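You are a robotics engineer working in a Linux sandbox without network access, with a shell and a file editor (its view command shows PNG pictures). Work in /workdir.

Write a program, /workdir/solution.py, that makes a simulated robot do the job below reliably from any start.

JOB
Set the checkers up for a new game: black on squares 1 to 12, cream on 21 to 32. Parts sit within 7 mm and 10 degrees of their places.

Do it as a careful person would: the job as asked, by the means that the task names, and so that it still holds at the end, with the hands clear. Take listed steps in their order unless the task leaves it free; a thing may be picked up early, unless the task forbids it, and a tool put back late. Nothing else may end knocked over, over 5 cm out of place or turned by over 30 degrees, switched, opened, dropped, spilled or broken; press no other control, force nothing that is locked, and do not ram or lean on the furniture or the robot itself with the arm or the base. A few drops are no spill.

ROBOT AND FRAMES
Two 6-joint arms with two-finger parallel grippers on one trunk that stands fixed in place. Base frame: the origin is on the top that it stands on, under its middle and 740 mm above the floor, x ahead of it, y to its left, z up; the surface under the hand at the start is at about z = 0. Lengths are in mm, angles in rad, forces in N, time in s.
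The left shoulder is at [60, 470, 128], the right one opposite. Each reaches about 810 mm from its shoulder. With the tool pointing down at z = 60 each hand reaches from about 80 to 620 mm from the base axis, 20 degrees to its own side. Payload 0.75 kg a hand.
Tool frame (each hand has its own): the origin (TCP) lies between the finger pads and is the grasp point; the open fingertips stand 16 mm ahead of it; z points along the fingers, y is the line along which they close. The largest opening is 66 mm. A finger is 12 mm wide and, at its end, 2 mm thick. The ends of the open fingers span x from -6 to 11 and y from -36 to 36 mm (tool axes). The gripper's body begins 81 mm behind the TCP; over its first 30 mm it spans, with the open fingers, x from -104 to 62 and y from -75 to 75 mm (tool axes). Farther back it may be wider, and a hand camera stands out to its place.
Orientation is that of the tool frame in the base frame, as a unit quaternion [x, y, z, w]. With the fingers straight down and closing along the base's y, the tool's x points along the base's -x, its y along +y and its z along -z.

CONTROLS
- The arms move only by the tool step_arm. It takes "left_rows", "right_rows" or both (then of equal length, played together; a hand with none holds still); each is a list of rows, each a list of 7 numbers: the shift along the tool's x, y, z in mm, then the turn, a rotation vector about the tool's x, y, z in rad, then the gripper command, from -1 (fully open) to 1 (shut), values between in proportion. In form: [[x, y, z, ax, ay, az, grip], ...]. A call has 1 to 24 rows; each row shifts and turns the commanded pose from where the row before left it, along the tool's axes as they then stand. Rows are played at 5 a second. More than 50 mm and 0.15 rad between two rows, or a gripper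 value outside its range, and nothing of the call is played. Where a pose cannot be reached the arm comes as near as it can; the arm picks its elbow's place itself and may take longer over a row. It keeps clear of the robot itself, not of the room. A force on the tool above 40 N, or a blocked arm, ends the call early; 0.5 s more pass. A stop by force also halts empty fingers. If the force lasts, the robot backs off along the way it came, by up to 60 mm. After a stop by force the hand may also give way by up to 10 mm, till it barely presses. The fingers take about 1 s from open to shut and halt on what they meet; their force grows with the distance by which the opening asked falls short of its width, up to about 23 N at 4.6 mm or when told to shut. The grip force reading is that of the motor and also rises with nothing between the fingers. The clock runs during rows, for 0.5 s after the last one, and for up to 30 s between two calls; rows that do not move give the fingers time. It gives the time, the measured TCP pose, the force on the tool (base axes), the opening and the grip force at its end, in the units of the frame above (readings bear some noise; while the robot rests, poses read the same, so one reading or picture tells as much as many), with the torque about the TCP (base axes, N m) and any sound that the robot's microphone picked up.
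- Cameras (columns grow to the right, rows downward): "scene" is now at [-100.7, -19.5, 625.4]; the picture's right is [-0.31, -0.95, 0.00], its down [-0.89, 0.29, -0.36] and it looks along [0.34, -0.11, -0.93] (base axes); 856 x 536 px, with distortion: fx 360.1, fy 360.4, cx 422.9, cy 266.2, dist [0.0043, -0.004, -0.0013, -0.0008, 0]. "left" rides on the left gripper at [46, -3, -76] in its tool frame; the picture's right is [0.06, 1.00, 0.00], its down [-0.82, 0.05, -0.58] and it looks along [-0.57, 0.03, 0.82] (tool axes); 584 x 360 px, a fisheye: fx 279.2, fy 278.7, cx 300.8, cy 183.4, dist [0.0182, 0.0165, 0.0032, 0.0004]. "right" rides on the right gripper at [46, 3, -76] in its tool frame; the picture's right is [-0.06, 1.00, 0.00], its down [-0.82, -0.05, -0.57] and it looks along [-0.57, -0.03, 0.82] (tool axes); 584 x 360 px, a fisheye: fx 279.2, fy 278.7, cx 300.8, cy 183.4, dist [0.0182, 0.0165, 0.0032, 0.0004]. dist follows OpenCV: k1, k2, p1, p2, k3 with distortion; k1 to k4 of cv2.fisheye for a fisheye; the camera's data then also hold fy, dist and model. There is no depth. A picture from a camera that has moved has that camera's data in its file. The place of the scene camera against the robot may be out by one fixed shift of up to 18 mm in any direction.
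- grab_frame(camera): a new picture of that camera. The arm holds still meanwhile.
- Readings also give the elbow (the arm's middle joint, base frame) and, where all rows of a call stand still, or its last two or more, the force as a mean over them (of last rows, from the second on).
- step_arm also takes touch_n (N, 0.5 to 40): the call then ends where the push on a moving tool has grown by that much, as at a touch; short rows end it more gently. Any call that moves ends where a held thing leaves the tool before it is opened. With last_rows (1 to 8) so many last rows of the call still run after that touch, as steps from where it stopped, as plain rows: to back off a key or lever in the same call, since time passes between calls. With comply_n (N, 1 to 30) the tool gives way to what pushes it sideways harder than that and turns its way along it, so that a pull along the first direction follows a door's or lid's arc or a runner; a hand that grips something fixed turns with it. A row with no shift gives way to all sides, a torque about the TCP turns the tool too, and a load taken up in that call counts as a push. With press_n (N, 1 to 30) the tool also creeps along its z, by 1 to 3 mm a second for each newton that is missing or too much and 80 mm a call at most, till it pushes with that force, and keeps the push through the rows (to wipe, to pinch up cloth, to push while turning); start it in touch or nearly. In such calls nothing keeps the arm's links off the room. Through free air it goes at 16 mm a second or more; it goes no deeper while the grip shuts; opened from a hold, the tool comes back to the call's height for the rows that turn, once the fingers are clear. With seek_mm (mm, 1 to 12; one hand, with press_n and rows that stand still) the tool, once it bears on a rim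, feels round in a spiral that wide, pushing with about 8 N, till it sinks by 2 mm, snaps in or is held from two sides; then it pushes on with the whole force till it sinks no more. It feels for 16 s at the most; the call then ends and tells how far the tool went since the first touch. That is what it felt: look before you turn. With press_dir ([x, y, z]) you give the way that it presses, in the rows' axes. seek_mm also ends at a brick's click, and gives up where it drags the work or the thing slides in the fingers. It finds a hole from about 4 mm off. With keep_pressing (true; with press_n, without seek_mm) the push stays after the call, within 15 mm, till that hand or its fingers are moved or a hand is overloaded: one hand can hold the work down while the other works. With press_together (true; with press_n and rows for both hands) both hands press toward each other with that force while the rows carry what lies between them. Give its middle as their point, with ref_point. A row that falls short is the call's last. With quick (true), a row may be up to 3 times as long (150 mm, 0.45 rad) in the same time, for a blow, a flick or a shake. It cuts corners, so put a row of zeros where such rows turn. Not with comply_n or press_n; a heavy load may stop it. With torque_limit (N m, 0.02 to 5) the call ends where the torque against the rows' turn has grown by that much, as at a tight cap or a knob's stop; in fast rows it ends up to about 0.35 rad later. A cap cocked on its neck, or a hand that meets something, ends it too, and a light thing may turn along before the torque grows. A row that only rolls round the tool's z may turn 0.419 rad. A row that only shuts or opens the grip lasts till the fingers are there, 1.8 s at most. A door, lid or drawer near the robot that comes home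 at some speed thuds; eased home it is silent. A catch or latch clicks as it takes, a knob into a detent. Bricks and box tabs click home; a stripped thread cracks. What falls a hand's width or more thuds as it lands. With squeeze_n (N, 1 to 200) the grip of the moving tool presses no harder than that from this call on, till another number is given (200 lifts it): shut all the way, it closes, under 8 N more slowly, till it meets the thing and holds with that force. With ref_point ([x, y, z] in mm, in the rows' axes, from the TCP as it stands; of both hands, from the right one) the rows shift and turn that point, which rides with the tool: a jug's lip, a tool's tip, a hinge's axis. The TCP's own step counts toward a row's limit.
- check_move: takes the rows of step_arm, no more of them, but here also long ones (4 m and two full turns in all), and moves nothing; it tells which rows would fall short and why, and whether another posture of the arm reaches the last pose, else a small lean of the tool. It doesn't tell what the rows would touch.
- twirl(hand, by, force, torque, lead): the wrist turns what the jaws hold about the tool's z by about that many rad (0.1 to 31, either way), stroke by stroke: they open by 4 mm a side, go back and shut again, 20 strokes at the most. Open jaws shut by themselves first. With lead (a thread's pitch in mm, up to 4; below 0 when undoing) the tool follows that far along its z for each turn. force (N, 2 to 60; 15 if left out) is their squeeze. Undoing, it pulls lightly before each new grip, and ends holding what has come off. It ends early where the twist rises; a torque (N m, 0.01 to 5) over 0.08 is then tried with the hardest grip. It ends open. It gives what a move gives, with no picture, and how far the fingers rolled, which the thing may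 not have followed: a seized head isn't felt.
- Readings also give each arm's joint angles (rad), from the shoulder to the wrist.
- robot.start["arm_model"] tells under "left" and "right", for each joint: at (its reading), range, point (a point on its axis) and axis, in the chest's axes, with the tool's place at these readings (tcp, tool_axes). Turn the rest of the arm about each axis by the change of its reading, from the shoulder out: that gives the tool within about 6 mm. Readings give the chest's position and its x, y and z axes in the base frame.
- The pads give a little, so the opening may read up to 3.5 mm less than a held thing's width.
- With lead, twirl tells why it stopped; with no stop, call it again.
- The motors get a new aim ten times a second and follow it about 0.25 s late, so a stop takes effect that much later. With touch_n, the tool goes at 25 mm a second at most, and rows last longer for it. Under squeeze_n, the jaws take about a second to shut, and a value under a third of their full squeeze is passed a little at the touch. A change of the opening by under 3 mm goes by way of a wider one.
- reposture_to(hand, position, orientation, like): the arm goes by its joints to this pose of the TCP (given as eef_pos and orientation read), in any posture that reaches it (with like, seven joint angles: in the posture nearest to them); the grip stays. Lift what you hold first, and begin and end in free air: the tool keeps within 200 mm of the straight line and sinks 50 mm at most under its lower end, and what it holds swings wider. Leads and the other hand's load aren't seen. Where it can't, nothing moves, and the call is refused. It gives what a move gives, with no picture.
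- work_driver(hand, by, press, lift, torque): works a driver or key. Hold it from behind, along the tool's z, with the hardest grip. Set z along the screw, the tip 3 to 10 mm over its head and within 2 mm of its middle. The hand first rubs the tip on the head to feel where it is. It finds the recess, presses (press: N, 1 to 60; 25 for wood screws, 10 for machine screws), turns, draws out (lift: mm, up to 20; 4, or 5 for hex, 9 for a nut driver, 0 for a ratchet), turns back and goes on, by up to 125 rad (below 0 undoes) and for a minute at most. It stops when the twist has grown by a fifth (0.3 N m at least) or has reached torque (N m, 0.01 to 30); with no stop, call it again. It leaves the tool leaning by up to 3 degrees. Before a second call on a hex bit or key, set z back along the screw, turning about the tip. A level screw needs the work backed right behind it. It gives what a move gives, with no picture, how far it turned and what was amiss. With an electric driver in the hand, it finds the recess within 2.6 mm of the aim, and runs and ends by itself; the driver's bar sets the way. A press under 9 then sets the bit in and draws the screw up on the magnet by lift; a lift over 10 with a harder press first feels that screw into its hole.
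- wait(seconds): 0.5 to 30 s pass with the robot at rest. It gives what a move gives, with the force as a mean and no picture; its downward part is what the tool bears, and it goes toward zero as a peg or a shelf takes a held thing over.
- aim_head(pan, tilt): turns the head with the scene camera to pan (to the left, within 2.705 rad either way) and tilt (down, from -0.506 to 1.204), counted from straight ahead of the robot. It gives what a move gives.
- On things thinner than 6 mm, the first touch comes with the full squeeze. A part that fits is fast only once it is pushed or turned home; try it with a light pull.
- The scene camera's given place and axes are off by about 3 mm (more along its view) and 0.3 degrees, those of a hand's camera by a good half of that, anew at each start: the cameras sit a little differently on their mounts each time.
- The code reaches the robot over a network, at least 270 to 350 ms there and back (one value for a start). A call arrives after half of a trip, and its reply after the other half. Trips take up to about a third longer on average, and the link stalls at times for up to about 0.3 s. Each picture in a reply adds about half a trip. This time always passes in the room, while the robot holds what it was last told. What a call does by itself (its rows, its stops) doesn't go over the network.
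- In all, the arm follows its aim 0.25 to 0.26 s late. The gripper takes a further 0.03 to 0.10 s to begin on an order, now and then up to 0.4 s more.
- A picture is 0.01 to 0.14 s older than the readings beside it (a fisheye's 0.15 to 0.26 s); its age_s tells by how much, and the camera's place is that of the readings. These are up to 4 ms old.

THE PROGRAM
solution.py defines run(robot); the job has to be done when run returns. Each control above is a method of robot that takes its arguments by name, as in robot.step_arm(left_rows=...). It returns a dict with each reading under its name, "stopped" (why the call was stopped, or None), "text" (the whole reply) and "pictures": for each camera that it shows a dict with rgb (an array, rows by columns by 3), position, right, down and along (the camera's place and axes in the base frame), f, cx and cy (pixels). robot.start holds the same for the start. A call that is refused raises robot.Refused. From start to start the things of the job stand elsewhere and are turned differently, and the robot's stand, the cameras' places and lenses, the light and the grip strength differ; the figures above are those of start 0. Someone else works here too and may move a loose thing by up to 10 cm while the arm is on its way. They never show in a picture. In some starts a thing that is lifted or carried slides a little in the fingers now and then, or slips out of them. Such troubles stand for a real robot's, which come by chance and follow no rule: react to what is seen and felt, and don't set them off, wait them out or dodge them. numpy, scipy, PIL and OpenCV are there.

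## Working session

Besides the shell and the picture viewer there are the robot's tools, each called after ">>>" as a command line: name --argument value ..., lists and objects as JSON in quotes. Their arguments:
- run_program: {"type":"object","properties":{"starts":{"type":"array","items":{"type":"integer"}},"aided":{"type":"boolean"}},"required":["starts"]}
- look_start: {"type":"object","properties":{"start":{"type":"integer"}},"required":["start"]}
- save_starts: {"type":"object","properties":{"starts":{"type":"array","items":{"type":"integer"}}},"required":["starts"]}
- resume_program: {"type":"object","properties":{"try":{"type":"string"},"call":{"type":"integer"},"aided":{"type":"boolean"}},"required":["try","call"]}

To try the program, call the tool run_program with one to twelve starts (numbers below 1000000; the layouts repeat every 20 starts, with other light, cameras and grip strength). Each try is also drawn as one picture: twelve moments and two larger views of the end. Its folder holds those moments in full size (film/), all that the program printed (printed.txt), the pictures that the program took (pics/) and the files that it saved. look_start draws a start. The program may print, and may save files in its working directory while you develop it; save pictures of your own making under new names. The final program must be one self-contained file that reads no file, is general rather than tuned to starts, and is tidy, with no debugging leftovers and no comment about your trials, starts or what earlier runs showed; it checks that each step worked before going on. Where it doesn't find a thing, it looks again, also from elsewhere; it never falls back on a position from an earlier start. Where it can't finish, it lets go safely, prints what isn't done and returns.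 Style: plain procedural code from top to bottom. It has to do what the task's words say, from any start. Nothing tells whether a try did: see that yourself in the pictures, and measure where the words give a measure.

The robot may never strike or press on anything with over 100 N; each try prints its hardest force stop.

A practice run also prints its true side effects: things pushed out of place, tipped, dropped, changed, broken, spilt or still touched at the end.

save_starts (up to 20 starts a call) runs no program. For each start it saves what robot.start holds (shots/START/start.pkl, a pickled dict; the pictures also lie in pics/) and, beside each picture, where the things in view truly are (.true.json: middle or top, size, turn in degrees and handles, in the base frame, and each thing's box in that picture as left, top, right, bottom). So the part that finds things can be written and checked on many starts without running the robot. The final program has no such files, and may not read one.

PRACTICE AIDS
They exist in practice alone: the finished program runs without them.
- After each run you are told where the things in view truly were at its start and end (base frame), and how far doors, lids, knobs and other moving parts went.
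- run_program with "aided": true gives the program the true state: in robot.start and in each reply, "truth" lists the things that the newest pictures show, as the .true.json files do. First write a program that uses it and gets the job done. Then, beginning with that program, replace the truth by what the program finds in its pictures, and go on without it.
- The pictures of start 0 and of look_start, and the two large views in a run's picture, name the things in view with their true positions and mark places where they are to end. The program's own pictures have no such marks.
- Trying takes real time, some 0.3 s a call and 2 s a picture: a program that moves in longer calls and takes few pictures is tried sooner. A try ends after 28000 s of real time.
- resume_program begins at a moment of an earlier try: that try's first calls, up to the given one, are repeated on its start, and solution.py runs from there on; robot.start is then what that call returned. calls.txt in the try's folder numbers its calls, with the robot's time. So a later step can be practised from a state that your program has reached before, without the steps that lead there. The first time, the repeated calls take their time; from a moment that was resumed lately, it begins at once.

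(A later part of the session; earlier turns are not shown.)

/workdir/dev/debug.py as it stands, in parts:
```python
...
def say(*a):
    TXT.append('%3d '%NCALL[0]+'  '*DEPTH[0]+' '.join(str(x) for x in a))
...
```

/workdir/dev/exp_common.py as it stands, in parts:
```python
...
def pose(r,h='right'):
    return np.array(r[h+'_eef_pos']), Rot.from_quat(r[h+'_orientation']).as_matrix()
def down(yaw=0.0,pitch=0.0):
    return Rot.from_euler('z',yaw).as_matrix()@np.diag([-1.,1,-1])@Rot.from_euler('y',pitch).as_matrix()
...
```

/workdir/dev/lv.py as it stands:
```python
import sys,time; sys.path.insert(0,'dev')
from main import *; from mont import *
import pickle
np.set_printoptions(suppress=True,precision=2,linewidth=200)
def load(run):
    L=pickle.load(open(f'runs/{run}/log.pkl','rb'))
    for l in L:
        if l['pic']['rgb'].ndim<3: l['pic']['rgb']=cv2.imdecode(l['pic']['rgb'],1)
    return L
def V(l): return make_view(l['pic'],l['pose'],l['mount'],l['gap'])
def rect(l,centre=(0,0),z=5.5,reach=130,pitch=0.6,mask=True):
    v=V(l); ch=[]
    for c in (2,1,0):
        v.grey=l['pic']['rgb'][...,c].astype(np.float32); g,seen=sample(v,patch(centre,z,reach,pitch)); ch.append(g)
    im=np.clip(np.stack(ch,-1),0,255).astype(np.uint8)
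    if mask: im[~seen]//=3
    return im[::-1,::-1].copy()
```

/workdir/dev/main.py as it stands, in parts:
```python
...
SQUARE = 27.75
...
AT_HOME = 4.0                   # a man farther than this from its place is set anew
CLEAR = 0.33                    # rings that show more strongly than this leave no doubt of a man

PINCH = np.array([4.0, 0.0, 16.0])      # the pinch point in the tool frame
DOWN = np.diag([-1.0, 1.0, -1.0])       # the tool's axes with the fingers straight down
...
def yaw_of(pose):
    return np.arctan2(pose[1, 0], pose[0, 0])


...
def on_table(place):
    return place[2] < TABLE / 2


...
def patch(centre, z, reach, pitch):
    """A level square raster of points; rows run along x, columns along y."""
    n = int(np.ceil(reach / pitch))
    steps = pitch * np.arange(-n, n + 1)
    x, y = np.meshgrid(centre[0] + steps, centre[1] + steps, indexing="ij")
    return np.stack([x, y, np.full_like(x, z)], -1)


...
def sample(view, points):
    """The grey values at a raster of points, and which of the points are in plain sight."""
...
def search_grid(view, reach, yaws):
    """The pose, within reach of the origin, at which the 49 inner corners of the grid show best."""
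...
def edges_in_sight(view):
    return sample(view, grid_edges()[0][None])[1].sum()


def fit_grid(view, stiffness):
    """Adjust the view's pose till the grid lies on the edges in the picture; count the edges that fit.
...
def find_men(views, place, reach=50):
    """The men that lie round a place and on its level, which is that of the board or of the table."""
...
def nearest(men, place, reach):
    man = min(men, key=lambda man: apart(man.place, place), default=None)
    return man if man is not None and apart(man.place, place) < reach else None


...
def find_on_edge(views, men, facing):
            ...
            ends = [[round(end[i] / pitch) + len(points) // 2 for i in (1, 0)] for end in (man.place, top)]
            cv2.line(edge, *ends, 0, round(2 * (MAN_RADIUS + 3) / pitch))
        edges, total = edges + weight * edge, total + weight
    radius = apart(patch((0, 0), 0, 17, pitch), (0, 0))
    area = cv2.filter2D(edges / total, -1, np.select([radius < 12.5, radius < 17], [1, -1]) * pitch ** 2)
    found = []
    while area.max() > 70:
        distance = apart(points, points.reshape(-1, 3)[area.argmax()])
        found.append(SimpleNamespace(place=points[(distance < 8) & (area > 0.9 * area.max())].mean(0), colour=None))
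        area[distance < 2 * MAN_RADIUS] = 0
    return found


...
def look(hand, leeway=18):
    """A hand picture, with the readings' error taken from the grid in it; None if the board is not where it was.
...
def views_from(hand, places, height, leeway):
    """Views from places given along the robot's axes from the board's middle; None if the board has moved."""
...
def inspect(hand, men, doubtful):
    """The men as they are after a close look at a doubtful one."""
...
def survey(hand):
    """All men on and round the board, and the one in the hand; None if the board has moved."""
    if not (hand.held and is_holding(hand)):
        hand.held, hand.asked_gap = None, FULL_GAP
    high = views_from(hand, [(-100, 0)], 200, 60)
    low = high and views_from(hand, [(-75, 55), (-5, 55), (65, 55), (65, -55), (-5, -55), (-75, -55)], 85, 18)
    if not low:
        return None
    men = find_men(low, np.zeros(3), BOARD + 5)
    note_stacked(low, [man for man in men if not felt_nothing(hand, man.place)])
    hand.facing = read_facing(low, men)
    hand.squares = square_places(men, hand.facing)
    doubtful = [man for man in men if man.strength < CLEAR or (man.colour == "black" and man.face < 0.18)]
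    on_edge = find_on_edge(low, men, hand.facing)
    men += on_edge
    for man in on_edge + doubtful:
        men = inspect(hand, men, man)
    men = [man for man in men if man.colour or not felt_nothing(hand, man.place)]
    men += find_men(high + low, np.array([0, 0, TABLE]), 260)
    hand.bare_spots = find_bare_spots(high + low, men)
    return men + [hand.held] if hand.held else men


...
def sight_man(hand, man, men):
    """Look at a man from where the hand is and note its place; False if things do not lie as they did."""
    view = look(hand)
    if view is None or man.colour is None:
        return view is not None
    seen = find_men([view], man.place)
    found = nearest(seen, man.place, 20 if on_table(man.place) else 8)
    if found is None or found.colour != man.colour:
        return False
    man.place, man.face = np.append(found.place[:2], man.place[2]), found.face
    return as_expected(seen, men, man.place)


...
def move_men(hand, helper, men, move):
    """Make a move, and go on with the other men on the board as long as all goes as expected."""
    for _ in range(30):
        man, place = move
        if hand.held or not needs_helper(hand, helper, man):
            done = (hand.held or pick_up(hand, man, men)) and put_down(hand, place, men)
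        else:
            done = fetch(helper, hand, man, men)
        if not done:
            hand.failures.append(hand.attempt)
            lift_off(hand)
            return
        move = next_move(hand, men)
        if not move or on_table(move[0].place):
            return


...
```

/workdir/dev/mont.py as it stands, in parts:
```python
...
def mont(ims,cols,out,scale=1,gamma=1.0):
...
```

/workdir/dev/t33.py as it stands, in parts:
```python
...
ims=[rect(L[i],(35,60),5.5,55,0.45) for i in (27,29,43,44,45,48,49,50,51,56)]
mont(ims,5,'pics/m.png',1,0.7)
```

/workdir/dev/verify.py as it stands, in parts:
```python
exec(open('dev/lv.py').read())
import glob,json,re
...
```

```bash
cd /workdir; cat > /tmp/a.py <<'E'
exec(open('dev/lv.py').read())
L=load('038_start0')
ims=[L[i]['pic']['rgb'][...,::-1].copy() for i in (3,33,38,42)]
for im,i in zip(ims,(3,33,38,42)): cv2.putText(im,'#%d'%i,(5,20),0,0.7,(0,255,255),2)
mont(ims,2,'pics/m.png',1.25)
E
python /tmp/a.py; grep -m1 -n "find_men \[0. 0. 0.\]" runs/038_start0/trace.txt | cut -c1-900
```

```text
20: 29   find_men [0. 0. 0.] = [c(-97.5,-66.3,0|0.78,0.55) c(-95.9,44.6,0|0.77,0.51) c(-39.8,100.1,0|0.77,0.50) c(-96.2,100.0,0|0.77,0.48) c(42.9,-38.7,0|0.76,0.50) c(-13.9,16.9,0|0.76,0.48) c(-96.3,-11.0,0|0.76,0.50) c(-11.3,72.3,0|0.76,0.47) c(-70.4,16.9,0|0.75,0.48) c(-41.3,-11.0,0|0.75,0.47) c(-70.2,-93.9,0|0.74,0.50) b(-41.2,-67.0,0|0.61,0.40) b(15.8,-66.8,0|0.59,0.37) b(12.9,41.1,0|0.55,0.30) b(12.7,-13.6,0|0.54,0.32) b(15.4,99.9,0|0.53,0.26) b(69.3,99.9,0|0.52,0.36) b(68.9,43.8,0|0.51,0.25) b(96.9,-94.2,0|0.48,0.21) b(97.1,71.0,0|0.47,0.28) b(69.0,-11.1,0|0.45,0.27) b(97.2,16.3,0|0.45,0.21) b(96.5,-39.8,0|0.42,0.24)]
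```

View /workdir/pics/m.png

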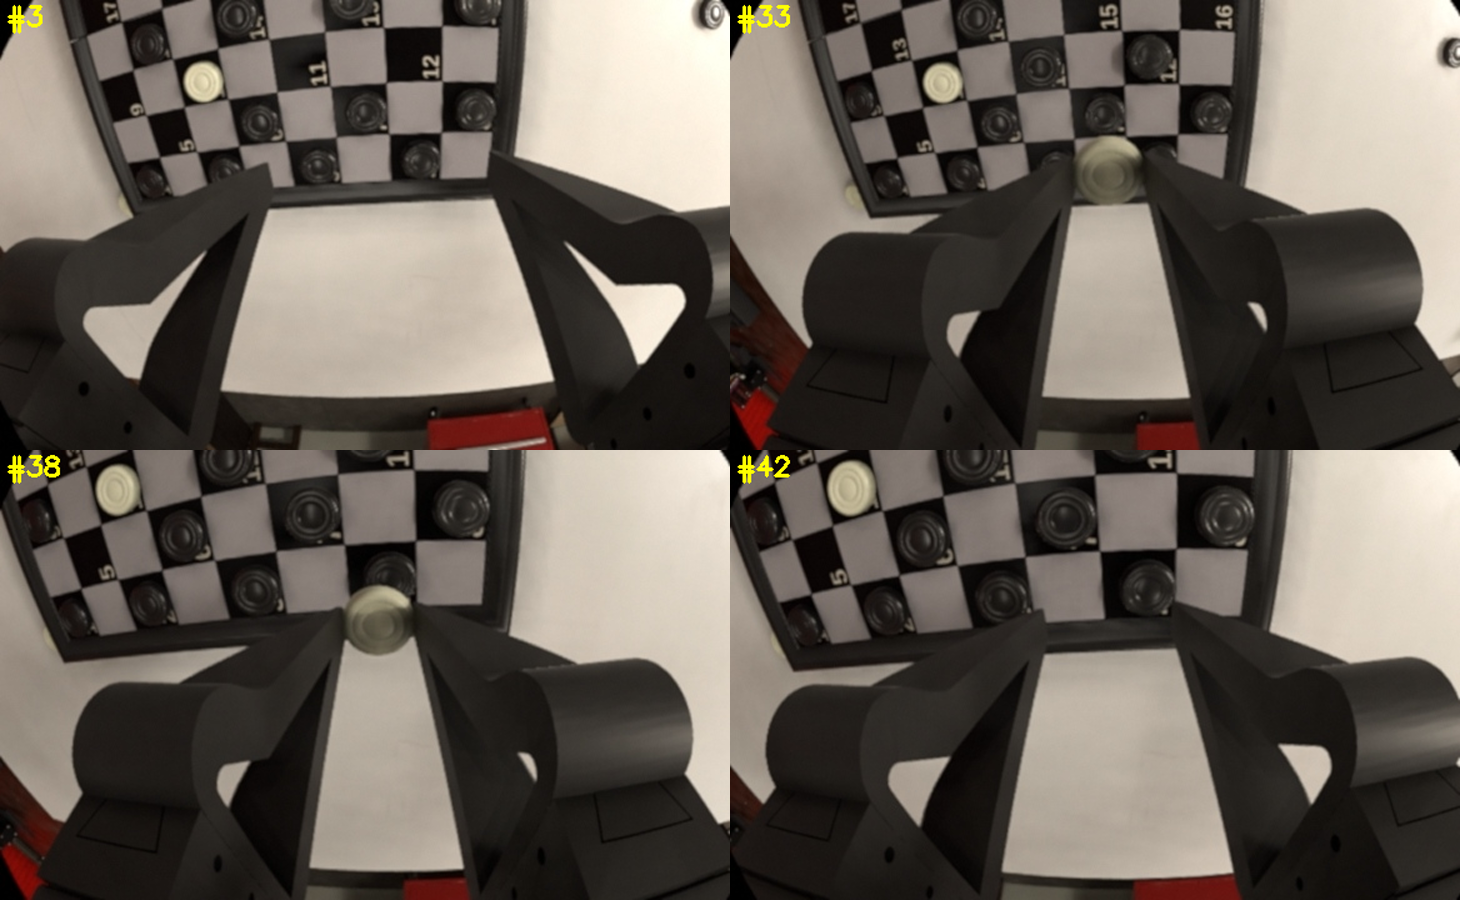

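```bash
cd /workdir; sed -n '265,300p' runs/038_start0/trace.txt | grep -E "drive|look|!!" | cut -c1-200; python dev/sum.py 038 | grep -E "==|kicks" | cut -c1-200; cat dev/kick.py; head -c 1500 dev/exp13.py; echo ......; head -c 1500 dev/exp12.py; echo ......; head -c 1200 dev/exp11.py
```

```text
153   drive [-53.   -0.3  -0.1] -> at [-8.7 71.1 22.9] tip 22.4 lag [ 2.6 -1.2 -9.1] tilt [-0.2 -1.5] gap 38.2 push -2.4 
154     look #27  n 165 at [-8.4 72.8 22.5] tip 21.9 dshift [ 0.3  2.  -0.1] twist [ 0.9  0.3 -2.5]
155     drive [-3.1 -0.  -9.4] -> at [-11.7  71.2  15.1] tip 14.6 lag [ 2.4 -3.1 -7.4] tilt [-0.3 -1.4] gap 38.2 push -1.0 
156     drive [ 0.2  1.6 -4.3] -> at [-11.   72.5  15. ] tip 14.6 lag [ 3.  -3.4 -3.3] tilt [-0.1 -0.9] gap 38.2 push 0.8 
157     drive [-0.6  0.3 -4.3] -> at [-11.3  75.2  14.6] tip 14.5 lag [ 3.2 -1.   0.7] tilt [ 0.3 -0.3] gap 38.2 push 2.8 
158     drive [-0.3 -2.4 -4.2] -> at [-12.1  73.3  10.2] tip 10.1 lag [ 2.6 -0.5  0.5] tilt [ 0.4 -0.3] gap 38.2 push 2.1 
159     drive [ 0.6 -0.5 -1.5] -> at [-12.   73.3   9.2] tip 9.1 lag [2.1 0.  1. ] tilt [ 0.4 -0.3] gap 38.2 push 2.5 
160     look #28  n 150 at [-12.1  73.3   9.1] tip 9.0 dshift [-0.3  0.2  0. ] twist [ 0.9  0.3 -2.6]
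161     drive [ 0.3 -0.7 -4.3] -> at [-11.7  74.4   5.2] tip 5.0 lag [2.4 1.6 1.2] tilt [ 0.3 -0.3] gap 38.2 push 3.0 
162     drive [ 0.   0.  -1.5] -> at [-12.6  73.2   3. ] tip 2.8 lag [1.5 0.4 0.6] tilt [ 0.3 -0.3] gap 38.2 push 2.5 
163   drive [0.3 0.7 3. ] -> at [-11.3  73.    2.3] tip 2.2 lag [ 2.5 -0.6 -3.1] tilt [ 0.6 -0.4] gap 38.2 push 1.4 
164   drive [0. 0. 0.] -> at [-12.3  73.6   2.1] tip 2.0 lag [ 1.4  0.1 -3.3] tilt [ 0.4 -0.1] gap 20.5 push 1.1 
165   drive [ 2.   4.2 20.1] -> at [-11.4  74.5  14.9] tip 14.6 lag [  0.3  -3.2 -10.6] tilt [1.1 0.9] gap 20.5 push -3.8 
166   drive [0.  0.  6.5] -> at [-12.5  72.   19.4] tip 19.2 lag [ -0.8  -5.7 -12.6] tilt [0.8 0.6] gap 20.5 push -4.5 
168   drive [-37.6  -7.    0. ] -> at [-45.9  68.8  23.3] tip 23.0 lag [ 3.4 -1.9 -8.7] tilt [-0.  -1.5] gap 20.5 push -1.7 
169   look #29 LOST n 153 at [-45.8  68.6  23.4] tip 23.1 dshift [0. 0. 0.] twist [ 0.9  0.3 -2.6]
170 drive [ 1.3  3.3 20.1] -> at [-45.6  71.8  42.8] tip 42.5 lag [ 2.5 -2.2 -9.3] tilt [1. 1.] gap 20.5 push -2.1 
== runs/038_start0 ^^^^^^^^^ |   File "solution.py", line 744, in places_for |     rank = 2 - man.strength + cramped + (not in_range(hand, man.place)) + 2 * suspect |                ^^^^^^^^^^^^ | Att
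   kicks 1.4:2 2.1:1 2.1:2 2.9:5 2.0:0 2.6:6 | err 0.7 0.4 1.3 3.5 1.2 0.0
== runs/038_start4 The checkers are set up. | calls 392 surveys 3 picks 9 fails 0 cpu 48
   kicks 2.4:6 3.7:2 2.2:6 1.2:3 1.1:2 2.8:4 1.5:10 2.0:3 -17.4:6 | err 0.6 1.3 1.3 0.6 1.5 1.3 0.6 2.6 0.7
== runs/038_start56 The checkers are set up. | calls 592 surveys 6 picks 12 fails 3 cpu 96
   kicks 2.3:1 1.5:1 1.7:3 2.4:5 1.6:3 3.1:4 2.8:3 2.9:6 -18.1:1 | err 1.3 0.8 0.7 0.4 0.1 1.3 0.3 0.8 3.6
import sys,glob,re
import numpy as np
np.set_printoptions(suppress=True,precision=1,linewidth=200)
vec=lambda s:np.array([float(x) for x in s.split()])
R=[]
for d in sorted(sum([glob.glob('runs/'+a+'*') for a in sys.argv[1:]],[])):
    T=open(d+'/trace.txt').read().split('\n'); st=None; prev=None; yaw=0; man=None; col=''
    for t in T:
        m=re.search(r'choose_yaw.*= (-?[\d.]+)',t)
        if m: yaw=float(m.group(1))
        m=re.search(r'> pick_up +(\w)',t)
        if m: col=m.group(1)
        m=re.search(r'> descend +\[([^\]]*)\]',t)
        if m: man=vec(m.group(1))
        m=re.search(r'drive \[([^\]]*)\] -> at \[([^\]]*)\] tip (-?[\d.]+) lag \[([^\]]*)\] tilt \[([^\]]*)\] gap ([\d.]+)',t)
        if m:
            cur=(vec(m.group(2)),float(m.group(3)),vec(m.group(5)),float(m.group(6)))
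            if prev and not vec(m.group(1)).any() and prev[3]>30 and 15<cur[3]<23 and cur[1]>-3: st=(prev,cur,man,yaw,col)
            prev=cur
        m=re.search(r'dshift \[([^\]]*)\]',t)
        if m and st:
            p,c,mn,y,cl=st; st=None
            Rm=np.array([[np.cos(y),np.sin(y)],[-np.sin(y),np.cos(y)]])
            k=Rm@vec(m.group(1))[:2]; off=Rm@(mn-p[0])[:2]; mv=Rm@(c[0]-p[0])[:2]
            if d.endswith('start44') and abs(k[1]+21.1)<0.2: k[1]=34.4
            R.append([*k,*off,*mv,c[0][2],*(Rm@c[2]),c[3],y,cl=='c',*mn[:2]])
R=np.array(R); names='kx ky offx offy mvx mvy z tiltx tilty gap yaw cream X Y'.split()
print(len(R),'rms',np.sqrt((R[:,:2]**2).mean(0)),'mean',R[:,:2].mean(0))
for i,n in enumerate(names[2:],2):
    print('%6s sd %.2f  r(kx) %+.2f r(ky) %+.2f r(|k|) %+.2f r(|v|,|k|) %+.2f'%(n,R[:,i].std(),*[np.corrcoef(R[:,i],np.clip(v,-12,12))[0,1] for v in (R[:,0],R[:,1],np.hypot(R[:,0],R[:,1]))],np.corrcoef(abs(R[:,i]),np.clip(np.hypot(R[:,0],R[:,1]),0,12))[0,1]))
o=np.argsort(R[:,3]); print(np.round(R[o][:,[3,1]].T,1))

def stroke(hand,way,mode):
    middle=np.zeros(3)
    hand.asked_gap=FULL_GAP
    if not (travel(hand,middle,60) and look(hand,60)): return False
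    hand.asked_gap=0
    if not (travel(hand,middle,TRAVEL_HEIGHT) and descend(hand,middle,3,0.0)): return False
    nudge(hand,[0,0,-12],1,touch_n=4)
    if mode[0]=='p': nudge(hand,way,2,press_n=mode[1])
    else:
        nudge(hand,[0,0,-mode[1]],2); nudge(hand,way,2)
    f=hand.push
    lift_off(hand); lag=(hand.read-hand.aim)[:3,3]
    return f,lag
def set_up(hand,helper):
    for mode in (('p',8),('p',12),('r',8),('r',14)):
        for d in ([0,-25,0],[0,25,0],[25,0,0],[-25,0,0]):
            b0=hand.board
            r=stroke(hand,np.array(d)@hand.board[:3,:3],mode)
            withdraw(hand); find_board(hand)
            print(mode,d,'moved',(hand.board-b0)[:2,3],'turn %.1f'%np.degrees((yaw_of(hand.board)-yaw_of(b0)+np.pi/2)%np.pi-np.pi/2),r)
    return 'experiment'
def set_up(hand,helper,first=set_up,real=_set_up):
    real(hand,helper); leave(hand); find_board(hand)
    return first(hand,helper)
......

CONDS=[(a,b,c,t) for a,b,c in ((4,4,4),(4,4,200),(4,200,200),(7,7,7),(12,12,12)) for t in (2.6,3.8)]
def set_up(hand,helper):
    global SQUEEZE
    men=survey(hand); RES={c:[] for c in CONDS}
    man=nearest(men,square_centre(19,hand.facing),10); home=square_centre(19,hand.facing)+[5,-12,0]
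    hand.asked_gap=WORK_GAP; rng=np.random.default_rng(1)
    drive(hand,aim_for(hand,[*man.place[:2],22],0.0)); v=look(hand,45)
    for rep in range(6):
      for c in CONDS:
        SQUEEZE=c[0]
        m=v and nearest([m for m in find_men([v],man.place) if m.colour=='cream'],man.place,20)
        if not m:
            men=survey(hand); man=nearest([m for m in men if m.colour=='cream'],home,30); hand.asked_gap=WORK_GAP
            drive(hand,aim_for(hand,[*man.place[:2],22],0.0)); v=look(hand,45); continue
        man.place=m.place
        descend(hand,man.place+[*rng.normal(0,0.5,2),0],c[3],0.0); swing_up(hand,3)
        s=hand.shift.copy(); set_gap(hand,0); tip=tip_height(hand)
        if c[1]!=c[0]: SQUEEZE=c[1]; set_gap(hand,0)
        swing_up(hand,20); SQUEEZE=c[2]; drive(hand,aim_for(hand,[*home[:2],16],0.0)); g=hand.gap; look(hand,45); d=hand.shift-s
        s=hand.shift.copy(); descend(hand,home,max(2.8,tip+0.3),0.0); swing_up(hand,3); set_gap(hand,WORK_GAP); swing_up(hand,20); v=look(hand,45); e=hand.shift-s
        man.place=home.copy()
        RES[c].append('%.1f:%.0f/%.0f'%(tip,np.hypot(*d[:2]),np.hypot(*e[:2]))+('' if v and 15<g<23 else '?'))
        say('TRIAL',c,RES[c][......

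PITCH=[0.0]
def hand_axes(hand,yaw):
    return turn(yaw - yaw_of(hand.board)) @ DOWN @ Rotation.from_euler('y',PITCH[0]).as_matrix()
def grip_rows(hand,gaps,**o):
    r=hand.robot.step_arm(**{hand.side+'_rows':[[0,0,0,0,0,0,1-2*float(g)/FULL_GAP] for g in gaps]},**o)
    hand.asked_gap=gaps[-1]; hand.read,hand.gap=tool_pose(r,hand.side),r[hand.side+'_finger_gap']
    if r['stopped']: hand.aim=hand.read
CONDS=['38/3','27/3','38/1.5','27/1.5','27/6']
def set_up(hand,helper):
    men=survey(hand); RES={c:[] for c in CONDS}
    man=nearest(men,square_centre(19,hand.facing),10)
    hand.asked_gap=WORK_GAP
    for rep in range(12):
      for c in CONDS:
        PITCH[0]=0.26 if c=='pitch' else 0
        rise(hand,26); drive(hand,aim_for(hand,[*man.place[:2],22],0.0)); v=look(hand,45)
        m=v and nearest([m for m in find_men([v],man.place) if m.colour=='cream'],man.place,20)
        if not m:
            men=survey(hand); man=nearest([m for m in men if m.colour=='cream'],square_centre(19,hand.facing),30); hand.asked_gap=WORK_GAP; continue
        man.place=m.place
        home=square_centre(19,hand.facing); sx,sy=np.sign((home-man.place)[:2])
        p=man.place+{'xoff':[4*sx,0,0],'
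```

```bash
cd /workdir; python - <<'E'
s=open('dev/main.py').read()
def rep(a,b,n=1):
    global s
    assert s.count(a)==n,(a,s.count(a))
    s=s.replace(a,b)
rep('''        found.append(SimpleNamespace(place=points[(distance < 8) & (area > 0.9 * area.max())].mean(0), colour=None))
''','''        place = points[(distance < 8) & (area > 0.9 * area.max())].mean(0)
        found.append(SimpleNamespace(place=place, colour=None, strength=0.0, face=0.0))
''')
rep('''    high = views_from(hand, [(-100, 0)], 200, 60)
    low = high and views_from(hand, [(-75, 55), (-5, 55), (65, 55), (65, -55), (-5, -55), (-75, -55)], 85, 18)
''','''    stops = [(x, 55) for x in (-75, -20, 35, 90)] + [(x, -55) for x in (90, 35, -20, -75)]
    high = views_from(hand, [(-100, 0)], 200, 60)
    low = high and views_from(hand, stops, 85, 18)
''')
rep('''    for man in on_edge + doubtful:
        men = inspect(hand, men, man)
''','''    if not hand.held:
        for man in on_edge + doubtful:
            men = inspect(hand, men, man)
''')
rep('''    view = look(hand)
    if view is None or man.colour is None:
        return view is not None
    seen = find_men([view], man.place)
    found = nearest(seen, man.place, 20 if on_table(man.place) else 8)
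    if found is None''','''    view = look(hand)
    if view is None:
        return False
    seen = find_men([view], man.place)
    found = nearest(seen, man.place, 20 if on_table(man.place) else 8)
    if man.colour is None:
        return found is None or found.face < CLEAR_FACE
    if found is None''')
rep('''CLEAR = 0.33                    # rings that show more strongly than this leave no doubt of a man
''','''CLEAR = 0.33                    # rings that show more strongly than this leave no doubt of a man
CLEAR_FACE = 0.22               # and inner rings stronger than this no doubt that it lies face up
''')
rep('''(man.colour == "black" and man.face < 0.18)]''','''(man.colour == "black" and man.face < CLEAR_FACE)]''')
rep('''    """Make a move, and go on with the other men on the board as long as all goes as expected."""
    for _ in range(30):
''','''    """Make a move, and go on with the other men on the board as long as all goes as expected.

    A man in the hand hides part of the board, so what was seen past it serves only to set that one down.
    """
    for _ in range(1 if hand.held else 30):
''')
open('dev/main.py','w').write(s)
E
awk 'length>120' dev/main.py
cat > dev/exp16.py <<'E'

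# pretend that the board was lost at the first look of some put_downs, so that a survey is made with a man in hand
_pd=put_down; NPD=[0]
def put_down(hand,place,men):
    NPD[0]+=1
    if NPD[0] in (1,3,6,9,12): say('PRETEND'); hand.attempt=np.array([999.,NPD[0]*20,0]),0.0; return False
    return _pd(hand,place,men)
E
cat dev/main.py dev/debug.py dev/exp16.py > solution.py; python -c "import ast;ast.parse(open('solution.py').read())"
```

```text
(no output)
```

>>> run_program --starts '[0,56,7,43]'

```text
start 0: the program ran to its end; ended at 828 s after 655 calls; force stops 0; side effects: none; picture: runs/039_start0/film.png
truly, at the start (base frame, mm): checker middle [351.0, -262.0, 21.0], turned 4.0 degrees; checker middle [351.0, -206.0, 21.0], turned -68.0 degrees; checker middle [352.0, -151.0, 21.0], turned -33.0 degrees; checker middle [351.0, -95.0, 21.0], turned -170.0 degrees; checker middle [323.0, -178.0, 21.0], turned -28.0 degrees; checker middle [323.0, -123.0, 21.0], turned 18.0 degrees; checker middle [324.0, -68.0, 21.0], turned 91.0 degrees; checker middle [156.0, -234.0, 21.0], turned 104.0 degrees; checker middle [157.0, -178.0, 21.0], turned -132.0 degrees; checker middle [158.0, -123.0, 21.0], turned -86.0 degrees; checker middle [158.0, -68.0, 21.0], turned -5.0 degrees; checker middle [184.0, -262.0, 21.0], turned -61.0 degrees; checker middle [184.0, -151.0, 21.0], turned -107.0 degrees; checker middle [212.0, -178.0, 21.0], turned -17.0 degrees; checker middle [214.0, -68.0, 21.0], turned -79.0 degrees; checker middle [270.0, -234.0, 21.0], turned -128.0 degrees
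truly, at the end (base frame, mm): checker middle [347.0, -284.0, 21.0], turned 4.0 degrees; checker middle [347.0, -228.0, 21.0], turned -68.0 degrees; checker middle [348.0, -173.0, 21.0], turned -33.0 degrees; checker middle [347.0, -118.0, 21.0], turned -170.0 degrees; checker middle [320.0, -201.0, 21.0], turned -28.0 degrees; checker middle [319.0, -145.0, 21.0], turned 18.0 degrees; checker middle [320.0, -90.0, 21.0], turned 91.0 degrees; checker middle [153.0, -256.0, 21.0], turned 104.0 degrees; checker middle [154.0, -201.0, 21.0], turned -132.0 degrees; checker middle [154.0, -146.0, 21.0], turned -85.0 degrees; checker middle [154.0, -90.0, 21.0], turned -5.0 degrees; checker middle [180.0, -284.0, 21.0], turned -61.0 degrees; checker middle [180.0, -173.0, 21.0], turned -107.0 degrees; checker middle [209.0, -201.0, 21.0], turned -17.0 degrees; checker middle [210.0, -90.0, 21.0], turned -79.0 degrees; checker middle [293.0, -285.0, 21.0], turned -36.0 degrees
The checkers are set up.
calls 655 surveys 12 picks 9 fails 0 cpu 144

start 56: the program ran to its end; ended at 863 s after 647 calls; force stops 0; side effects: none; picture: runs/039_start56/film.png
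truly, at the start (base frame, mm): checker middle [451.0, -262.0, 21.0], turned 4.0 degrees; checker middle [451.0, -206.0, 21.0], turned -68.0 degrees; checker middle [451.0, -151.0, 21.0], turned -33.0 degrees; checker middle [451.0, -96.0, 21.0], turned -170.0 degrees; checker middle [423.0, -179.0, 21.0], turned -28.0 degrees; checker middle [423.0, -123.0, 21.0], turned 18.0 degrees; checker middle [424.0, -68.0, 21.0], turned 91.0 degrees; checker middle [256.0, -234.0, 21.0], turned 104.0 degrees; checker middle [257.0, -179.0, 21.0], turned -132.0 degrees; checker middle [258.0, -123.0, 21.0], turned -86.0 degrees; checker middle [258.0, -68.0, 21.0], turned -5.0 degrees; checker middle [284.0, -262.0, 21.0], turned -61.0 degrees; checker middle [284.0, -151.0, 21.0], turned -107.0 degrees; checker middle [312.0, -179.0, 21.0], turned -17.0 degrees; checker middle [314.0, -68.0, 21.0], turned -79.0 degrees; checker middle [370.0, -234.0, 21.0], turned -128.0 degrees
truly, at the end (base frame, mm): checker middle [452.0, -261.0, 21.0], turned 5.0 degrees; checker middle [452.0, -205.0, 21.0], turned -67.0 degrees; checker middle [452.0, -150.0, 21.0], turned -32.0 degrees; checker middle [451.0, -95.0, 21.0], turned -170.0 degrees; checker middle [424.0, -178.0, 21.0], turned -27.0 degrees; checker middle [423.0, -122.0, 21.0], turned 18.0 degrees; checker middle [424.0, -67.0, 21.0], turned 92.0 degrees; checker middle [257.0, -234.0, 21.0], turned 104.0 degrees; checker middle [258.0, -179.0, 21.0], turned -131.0 degrees; checker middle [258.0, -124.0, 21.0], turned -85.0 degrees; checker middle [258.0, -68.0, 21.0], turned -5.0 degrees; checker middle [285.0, -262.0, 21.0], turned -61.0 degrees; checker middle [284.0, -151.0, 21.0], turned -106.0 degrees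; checker middle [313.0, -179.0, 21.0], turned -16.0 degrees; checker middle [314.0, -68.0, 21.0], turned -79.0 degrees; checker middle [371.0, -234.0, 21.0], turned -128.0 degrees
Not done: square 5 lacks its black man; square 9 lacks its black man; square 10 lacks its black man; square 11 lacks its black man; square 12 lacks its black man; square 21 lacks its cream man; square 23 lacks its cream man; square 26 lacks its cream man; square 28 lacks its cream man; a man is astray on the board; a man is astray on the board; a man is astray on the board; a man is astray on the board; a man is astray on the board; a man is astray on the board; a man is astray on the board; a man is astray on the board.
calls 647 surveys 40 picks 1 fails 0 cpu 105

start 7: the program ran to its end; ended at 935 s after 727 calls; force stops 0; side effects: none; picture: runs/039_start7/film.png
truly, at the start (base frame, mm): checker middle [351.0, -312.0, 21.0], turned 4.0 degrees; checker middle [351.0, -256.0, 21.0], turned -68.0 degrees; checker middle [352.0, -201.0, 21.0], turned -33.0 degrees; checker middle [351.0, -145.0, 21.0], turned -170.0 degrees; checker middle [323.0, -228.0, 21.0], turned -28.0 degrees; checker middle [323.0, -173.0, 21.0], turned 18.0 degrees; checker middle [324.0, -118.0, 21.0], turned 91.0 degrees; checker middle [156.0, -284.0, 21.0], turned 104.0 degrees; checker middle [157.0, -228.0, 21.0], turned -132.0 degrees; checker middle [158.0, -173.0, 21.0], turned -86.0 degrees; checker middle [158.0, -118.0, 21.0], turned -5.0 degrees; checker middle [184.0, -312.0, 21.0], turned -61.0 degrees; checker middle [184.0, -201.0, 21.0], turned -107.0 degrees; checker middle [212.0, -228.0, 21.0], turned -17.0 degrees; checker middle [214.0, -118.0, 21.0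], turned -79.0 degrees; checker middle [270.0, -284.0, 21.0], turned -128.0 degrees
truly, at the end (base frame, mm): checker middle [351.0, -320.0, 21.0], turned 6.0 degrees; checker middle [349.0, -265.0, 21.0], turned -66.0 degrees; checker middle [348.0, -209.0, 21.0], turned -31.0 degrees; checker middle [346.0, -154.0, 21.0], turned -168.0 degrees; checker middle [321.0, -238.0, 21.0], turned -26.0 degrees; checker middle [319.0, -183.0, 21.0], turned 20.0 degrees; checker middle [318.0, -127.0, 21.0], turned 93.0 degrees; checker middle [155.0, -298.0, 21.0], turned 106.0 degrees; checker middle [155.0, -243.0, 21.0], turned -130.0 degrees; checker middle [154.0, -188.0, 21.0], turned -84.0 degrees; checker middle [152.0, -132.0, 21.0], turned -4.0 degrees; checker middle [183.0, -325.0, 21.0], turned -60.0 degrees; checker middle [180.0, -214.0, 21.0], turned -105.0 degrees; checker middle [210.0, -241.0, 21.0], turned -15.0 degrees; checker middle [208.0, -130.0, 21.0], turned -77.0 degrees; checker middle [294.0, -322.0, 21.0], turned -36.0 degrees
The checkers are set up.
calls 727 surveys 13 picks 11 fails 0 cpu 155

start 43: the program ran to its end; ended at 853 s after 665 calls; force stops 0; side effects: none; picture: runs/039_start43/film.png
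truly, at the start (base frame, mm): checker middle [351.0, -262.0, 21.0], turned 4.0 degrees; checker middle [351.0, -206.0, 21.0], turned -68.0 degrees; checker middle [351.0, -151.0, 21.0], turned -33.0 degrees; checker middle [351.0, -95.0, 21.0], turned -170.0 degrees; checker middle [323.0, -179.0, 21.0], turned -28.0 degrees; checker middle [323.0, -123.0, 21.0], turned 18.0 degrees; checker middle [324.0, -68.0, 21.0], turned 91.0 degrees; checker middle [156.0, -234.0, 21.0], turned 104.0 degrees; checker middle [157.0, -179.0, 21.0], turned -132.0 degrees; checker middle [158.0, -123.0, 21.0], turned -86.0 degrees; checker middle [158.0, -68.0, 21.0], turned -5.0 degrees; checker middle [184.0, -262.0, 21.0], turned -61.0 degrees; checker middle [184.0, -151.0, 21.0], turned -107.0 degrees; checker middle [212.0, -179.0, 21.0], turned -17.0 degrees; checker middle [214.0, -68.0, 21.0], turned -79.0 degrees; checker middle [270.0, -234.0, 21.0], turned -128.0 degrees
truly, at the end (base frame, mm): checker middle [346.0, -268.0, 21.0], turned 4.0 degrees; checker middle [345.0, -212.0, 21.0], turned -68.0 degrees; checker middle [346.0, -157.0, 21.0], turned -32.0 degrees; checker middle [345.0, -101.0, 21.0], turned -170.0 degrees; checker middle [318.0, -185.0, 21.0], turned -27.0 degrees; checker middle [318.0, -129.0, 21.0], turned 18.0 degrees; checker middle [318.0, -74.0, 21.0], turned 91.0 degrees; checker middle [151.0, -241.0, 21.0], turned 104.0 degrees; checker middle [152.0, -185.0, 21.0], turned -132.0 degrees; checker middle [152.0, -130.0, 21.0], turned -85.0 degrees; checker middle [152.0, -74.0, 21.0], turned -5.0 degrees; checker middle [178.0, -268.0, 21.0], turned -61.0 degrees; checker middle [178.0, -157.0, 21.0], turned -107.0 degrees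; checker middle [207.0, -185.0, 21.0], turned -17.0 degrees; checker middle [208.0, -74.0, 21.0], turned -79.0 degrees; checker middle [290.0, -269.0, 21.0], turned -36.0 degrees
The checkers are set up.
calls 665 surveys 12 picks 9 fails 0 cpu 148
```

```bash
cd /workdir; grep -E "look|survey|!!|find_board|PRETEND" runs/039_start56/trace.txt | sed -E 's/\[([cbX]\([^)]*\) ){8,}/[... /' | cut -c1-170 | head -60; echo; for s in 0 7 43; do grep -E "look.*at \[ *(8[0-9]|9[0-9])\.[0-9]* +-?[45][0-9]" runs/039_start$s/trace.txt | awk '{printf "%s%s ", $4,$5}'; echo; grep -c LOST runs/039_start$s/trace.txt; done
```

```text
  5  find_board  = True
  8 > survey 
 11   look #0  n 331 at [-100.5    8.8  195.2] tip 194.5 dshift [-2.8  7.   1.5] twist [1.9 0.7 1.4]
 14   look #1  n 265 at [-74.2  50.5  83. ] tip 82.4 dshift [0.1 0.3 0.1] twist [1.8 0.8 1. ]
 17   look #2  n 235 at [-18.9  51.4  82. ] tip 81.7 dshift [ 1.1  0.1 -0.5] twist [1.7 0.8 1.1]
 20   look #3  n 176 at [33.9 49.7 83.5] tip 83.2 dshift [-1.  -0.3  0.3] twist [1.9 0.2 1.2]
 23   look #4  n 110 at [93.7 52.7 82.6] tip 82.2 dshift [ 0.9  0.2 -0.3] twist [1.8 0.3 1.3]
 26   look #5  n 99 at [ 93.4 -56.1  78.5] tip 77.9 dshift [ 0.3 -0.8 -0.3] twist [ 1.9 -0.1  1.1]
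 29   look #6  n 159 at [ 39.5 -56.1  78. ] tip 77.2 dshift [-0.9  0.5 -0. ] twist [ 1.8 -0.3  1. ]
 32   look #7  n 214 at [-13.9 -55.1  77.6] tip 76.9 dshift [ 0.5  0.2 -0.7] twist [2.  0.2 0.9]
 35   look #8  n 248 at [-73.5 -55.6  80.9] tip 80.2 dshift [-0.8  0.3  0.7] twist [1.8 0.4 0.9]
 35 < survey  = [... c(112.6,-139.1,-18|0.48,0.52)]
 38     look #9  n 174 at [-13.6  12.8  33.4] tip 33.1 dshift [ 0.8 -0.2  0.4] twist [1.8 0.5 0.8]
 42     look #10  n 151 at [-14.6  16.5   7.8] tip 7.6 dshift [-0.2 -0.1 -0.2] twist [1.8 0.5 0.8]
 49 PRETEND
 50 > survey 
 53   look #11  n 139 at [-98.8  -0.2 188.5] tip 188.1 dshift [-1.1  0.8  0. ] twist [1.7 0.8 0.9]
 56   look #12  n 150 at [-72.9  52.2  85. ] tip 84.8 dshift [ 0.6 -0.3  0.2] twist [1.7 0.7 0.6]
 59   look #13  n 161 at [-20.   51.7  82.9] tip 82.8 dshift [ 0.7 -0.7  0.1] twist [1.8 0.7 0.6]
 62   look #14 LOST n 140 at [37.  53.8 82.9] tip 82.8 dshift [0. 0. 0.] twist [1.8 0.7 0.6]
 62 < survey  = None
 65  find_board  = True
 65 > survey 
 68   look #15  n 137 at [-102.3    6.   199. ] tip 198.7 dshift [-2.6  6.9  1.4] twist [1.9 0.7 1.4]
 71   look #16  n 148 at [-72.1  55.2  85.9] tip 85.8 dshift [ 0.   0.5 -0. ] twist [1.7 0.7 1. ]
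 74   look #17  n 163 at [-18.   53.2  83.4] tip 83.2 dshift [ 0.6 -0.3 -0.2] twist [1.8 0.6 1. ]
 77   look #18 LOST n 139 at [36.7 53.  82.1] tip 82.0 dshift [0. 0. 0.] twist [1.8 0.6 1. ]
 77 < survey  = None
 80  find_board  = True
 80 > survey 
 83   look #19  n 137 at [-102.9    8.6  199.4] tip 199.0 dshift [-2.5  7.2  1. ] twist [1.9 0.7 1.4]
 86   look #20  n 147 at [-74.2  53.1  82.8] tip 82.7 dshift [-0.5  0.3  0.2] twist [1.7 0.6 1. ]
 89   look #21  n 163 at [-18.5  53.1  83.8] tip 83.7 dshift [ 1.2 -0.2  0.1] twist [1.8 0.7 1. ]
 92   look #22 LOST n 139 at [34.3 54.3 82.2] tip 82.1 dshift [0. 0. 0.] twist [1.8 0.7 1. ]
 92 < survey  = None
 95  find_board  = True
 95 > survey 
 98   look #23  n 137 at [-102.4   10.4  200.6] tip 200.3 dshift [-3.   7.1  1.2] twist [1.9 0.6 1.4]
101   look #24  n 148 at [-72.4  55.5  83.6] tip 83.5 dshift [ 0.2  0.4 -0.1] twist [1.7 0.7 1. ]
104   look #25  n 161 at [-18.2  54.2  80.6] tip 80.5 dshift [ 1.  -0.2  0.1] twist [1.7 0.7 1. ]
107   look #26 LOST n 139 at [36.2 53.4 81.6] tip 81.5 dshift [0. 0. 0.] twist [1.7 0.7 1. ]
107 < survey  = None
110  find_board  = True
110 > survey 
113   look #27  n 139 at [-103.4    6.7  197.4] tip 197.1 dshift [-2.5  6.7  1.5] twist [2.  0.8 1.4]
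116   look #28  n 148 at [-73.5  55.8  84.2] tip 84.1 dshift [-0.2  0.8 -0.4] twist [1.6 0.7 1. ]
119   look #29  n 162 at [-20.3  55.8  84.6] tip 84.4 dshift [ 0.9 -0.1  0.2] twist [1.7 0.7 1. ]
122   look #30 LOST n 139 at [34.1 55.3 83. ] tip 82.9 dshift [0. 0. 0.] twist [1.7 0.7 1. ]
122 < survey  = None
125  find_board  = True
125 > survey 
128   look #31  n 141 at [-103.     7.4  200.1] tip 199.8 dshift [-1.6  7.6  1.5] twist [1.7 1.  1.4]
131   look #32  n 145 at [-77.2  55.   83. ] tip 82.8 dshift [-1.  -0.3 -0.2] twist [1.7 0.8 1. ]
134   look #33  n 162 at [-20.6  56.8  81.5] tip 81.4 dshift [ 0.9 -0.3 -0.2] twist [1.8 0.7 1. ]
137   look #34 LOST n 139 at [36.4 55.3 82.4] tip 82.3 dshift [0. 0. 0.] twist [1.8 0.7 1. ]
137 < survey  = None
140  find_board  = True
140 > survey 
143   look #35  n 138 at [-102.3    8.5  197.9] tip 197.6 dshift [-3.2  6.9  1.3] twist [1.9 0.5 1.4]
146   look #36  n 150 at [-73.7  58.4  84.4] tip 84.3 dshift [ 0.4  0.5 -0.1] twist [1.6 0.7 1. ]

n119 n104 n117 n100 n116 n102 n99 n118 n106 n121 n106 n120 n107 n119 n107 n121 n106 n122 n108 n119 n109 n122 n107 n122 n108 
0
n121 n102 n116 n105 n117 n104 n115 n99 n117 n115 n111 n104 n113 n117 n102 n116 n116 n117 n117 
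0
n119 n106 n97 n114 n100 n115 n102 n113 n106 n115 n101 n112 n101 n116 n103 n110 n103 n114 n100 n110 n97 n115 n100 n118 n106 
0
```

```bash
cd /workdir; cat > /tmp/a.py <<'E'
exec(open('dev/lv.py').read())
L=load('039_start56')
for i in (3,13,14,18,22):
    l=L[i]; v=V(l); p0=v.pose.copy()
    g=search_grid(v,18,np.radians(np.arange(-7.5,8.5,2.5))); v.pose=np.linalg.inv(g)@v.pose
    n=fit_grid(v,10); p1=v.pose.copy()
    rc=search_grid(v,2.2*SQUARE,[0]); 
    print(i,'search',g[:2,3],'%.1f'%np.degrees(yaw_of(g)),'fit',n,'/',edges_in_sight(v),(p1-p0)[:3,3],'recount',rc[:2,3])
ims=[L[i]['pic']['rgb'][...,::-1].copy() for i in (3,14)]+[rect(L[i],z=0,pitch=0.6) for i in (3,14)]
mont(ims,2,'pics/m.png',1.15)
E
python /tmp/a.py
```

```text
3 search [0. 0.] 0.0 fit 164 / 176 [ 0.01 -0.01  0.01] recount [0. 0.]
13 search [0. 0.] 0.0 fit 145 / 161 [ 0.03  0.01 -0.  ] recount [0. 0.]
14 search [0. 0.] 0.0 fit 127 / 141 [-0.64 -0.18 -0.2 ] recount [ 27.75 -27.75]
18 search [0. 0.] 0.0 fit 120 / 139 [-0.13  0.25 -0.3 ] recount [ 27.75 -27.75]
22 search [0. 0.] 0.0 fit 125 / 138 [-0.71  0.21 -0.71] recount [ 27.75 -27.75]
```

View /workdir/pics/m.png

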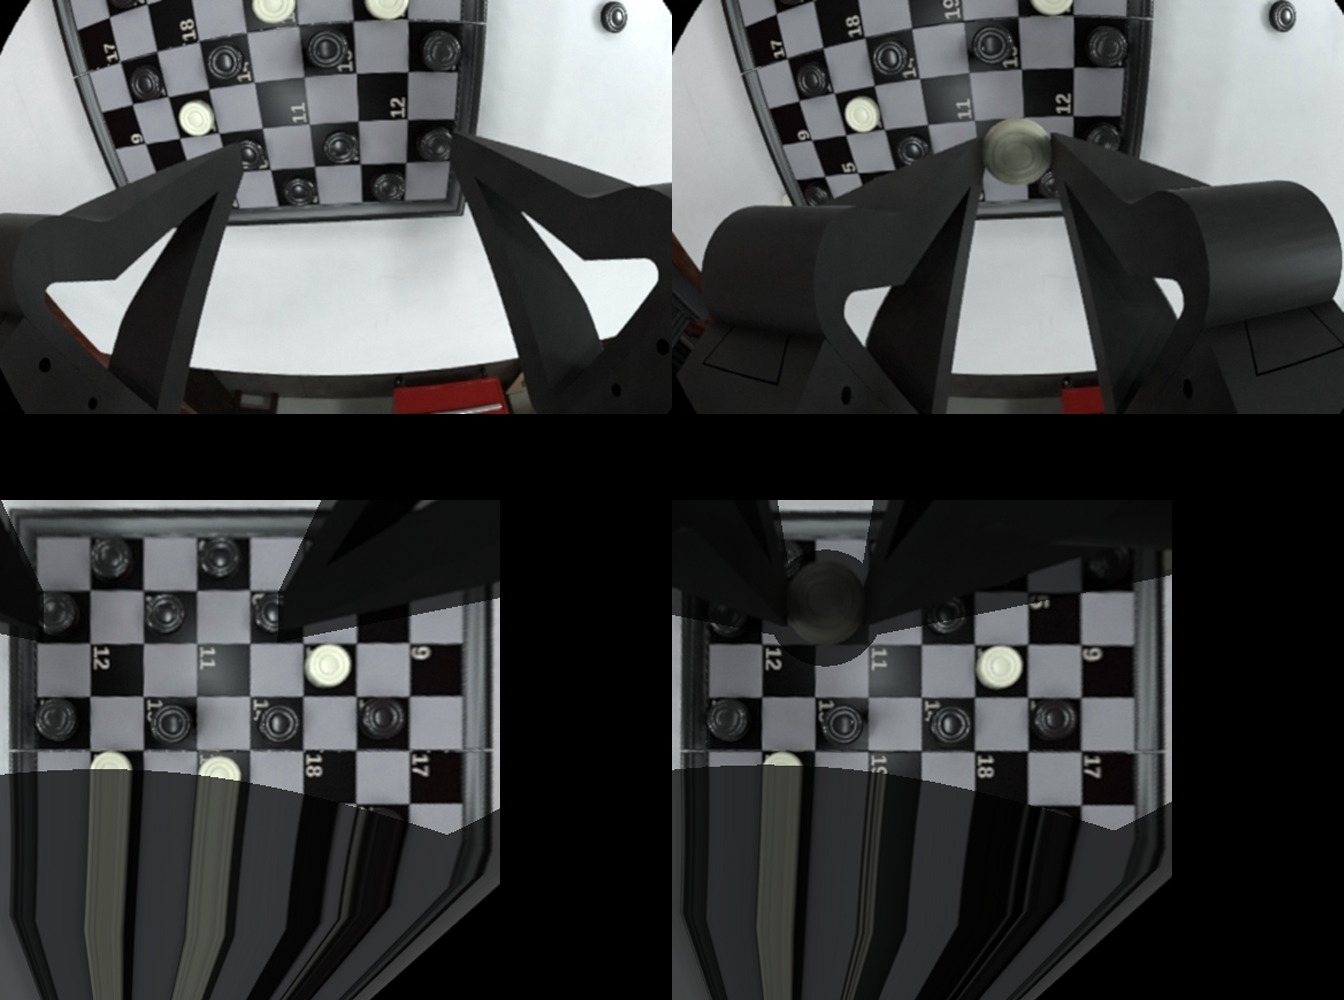

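```bash
cd /workdir; ls runs/*/log.pkl | wc -l; cat > dev/t35.py <<'E'
exec(open('dev/lv.py').read())
import glob
SH=[(i,j) for i in range(-2,3) for j in range(-2,3) if (i+j)%2==0]
def corner_scores(view):
    pitch=SQUARE/12; grey,seen=sample(view,patch((0,0),0,6*SQUARE,pitch))
    image=np.log(cv2.GaussianBlur(grey,(0,0),0.5)+10); middle=len(image)//2
    valid=cv2.erode(seen.astype(np.float32),np.ones((5,5)))[2:-2,2:-2]>0.9
    diagonals=(image[:-4,:-4],image[4:,4:]),(image[:-4,4:],image[4:,:-4])
    corner=[cv2.GaussianBlur((valid*(np.clip(4*np.minimum(*l)-2*np.maximum(*l)-sum(d),0,1)-0.4)).astype(np.float32),(0,0),1.2) for l,d in (diagonals,diagonals[::-1])]
    return np.array([sum(corner[(i+j)%2][middle-2+12*(i+a),middle-2+12*(j+b)] for i in range(-3,4) for j in range(-3,4)) for a,b in SH])
def cells(view):
    out=[]
    idx=[(i,j) for i in range(-6,6) for j in range(-6,6)]
    pts=np.array([patch(((i+.5)*SQUARE,(j+.5)*SQUARE),0,9,3).reshape(-1,3) for i,j in idx])
    g,s=sample(view,pts)
    return g.reshape(12,12,-1).astype(np.float16),s.reshape(12,12,-1)
R=[]
for f in sorted(glob.glob('runs/0[23]*/log.pkl'))[::-1][:90]:
    run=f.split('/')[1]
    try: L=load(run)
    except Exception as e: continue
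    for k,l in enumerate(L):
        v=V(l)
        if edges_in_sight(v)<60: continue
        n=fit_grid(v,10) if not l['ok'] else None
        if n is not None and n<0.6*edges_in_sight(v): continue
        R.append(dict(run=run,k=k,ok=l['ok'],n=edges_in_sight(v),c=corner_scores(v),cells=cells(v),pos=v.pose[:3,3],gap=l['gap']))
    print(run,len(R),flush=True) if len(R)%7==0 else None
pickle.dump(R,open('/tmp/recount.pkl','wb')); print(len(R))
E
timeout 560 python dev/t35.py | tail -3
```

```text
102
025_start44 6244
022_start44 7098
7470
```

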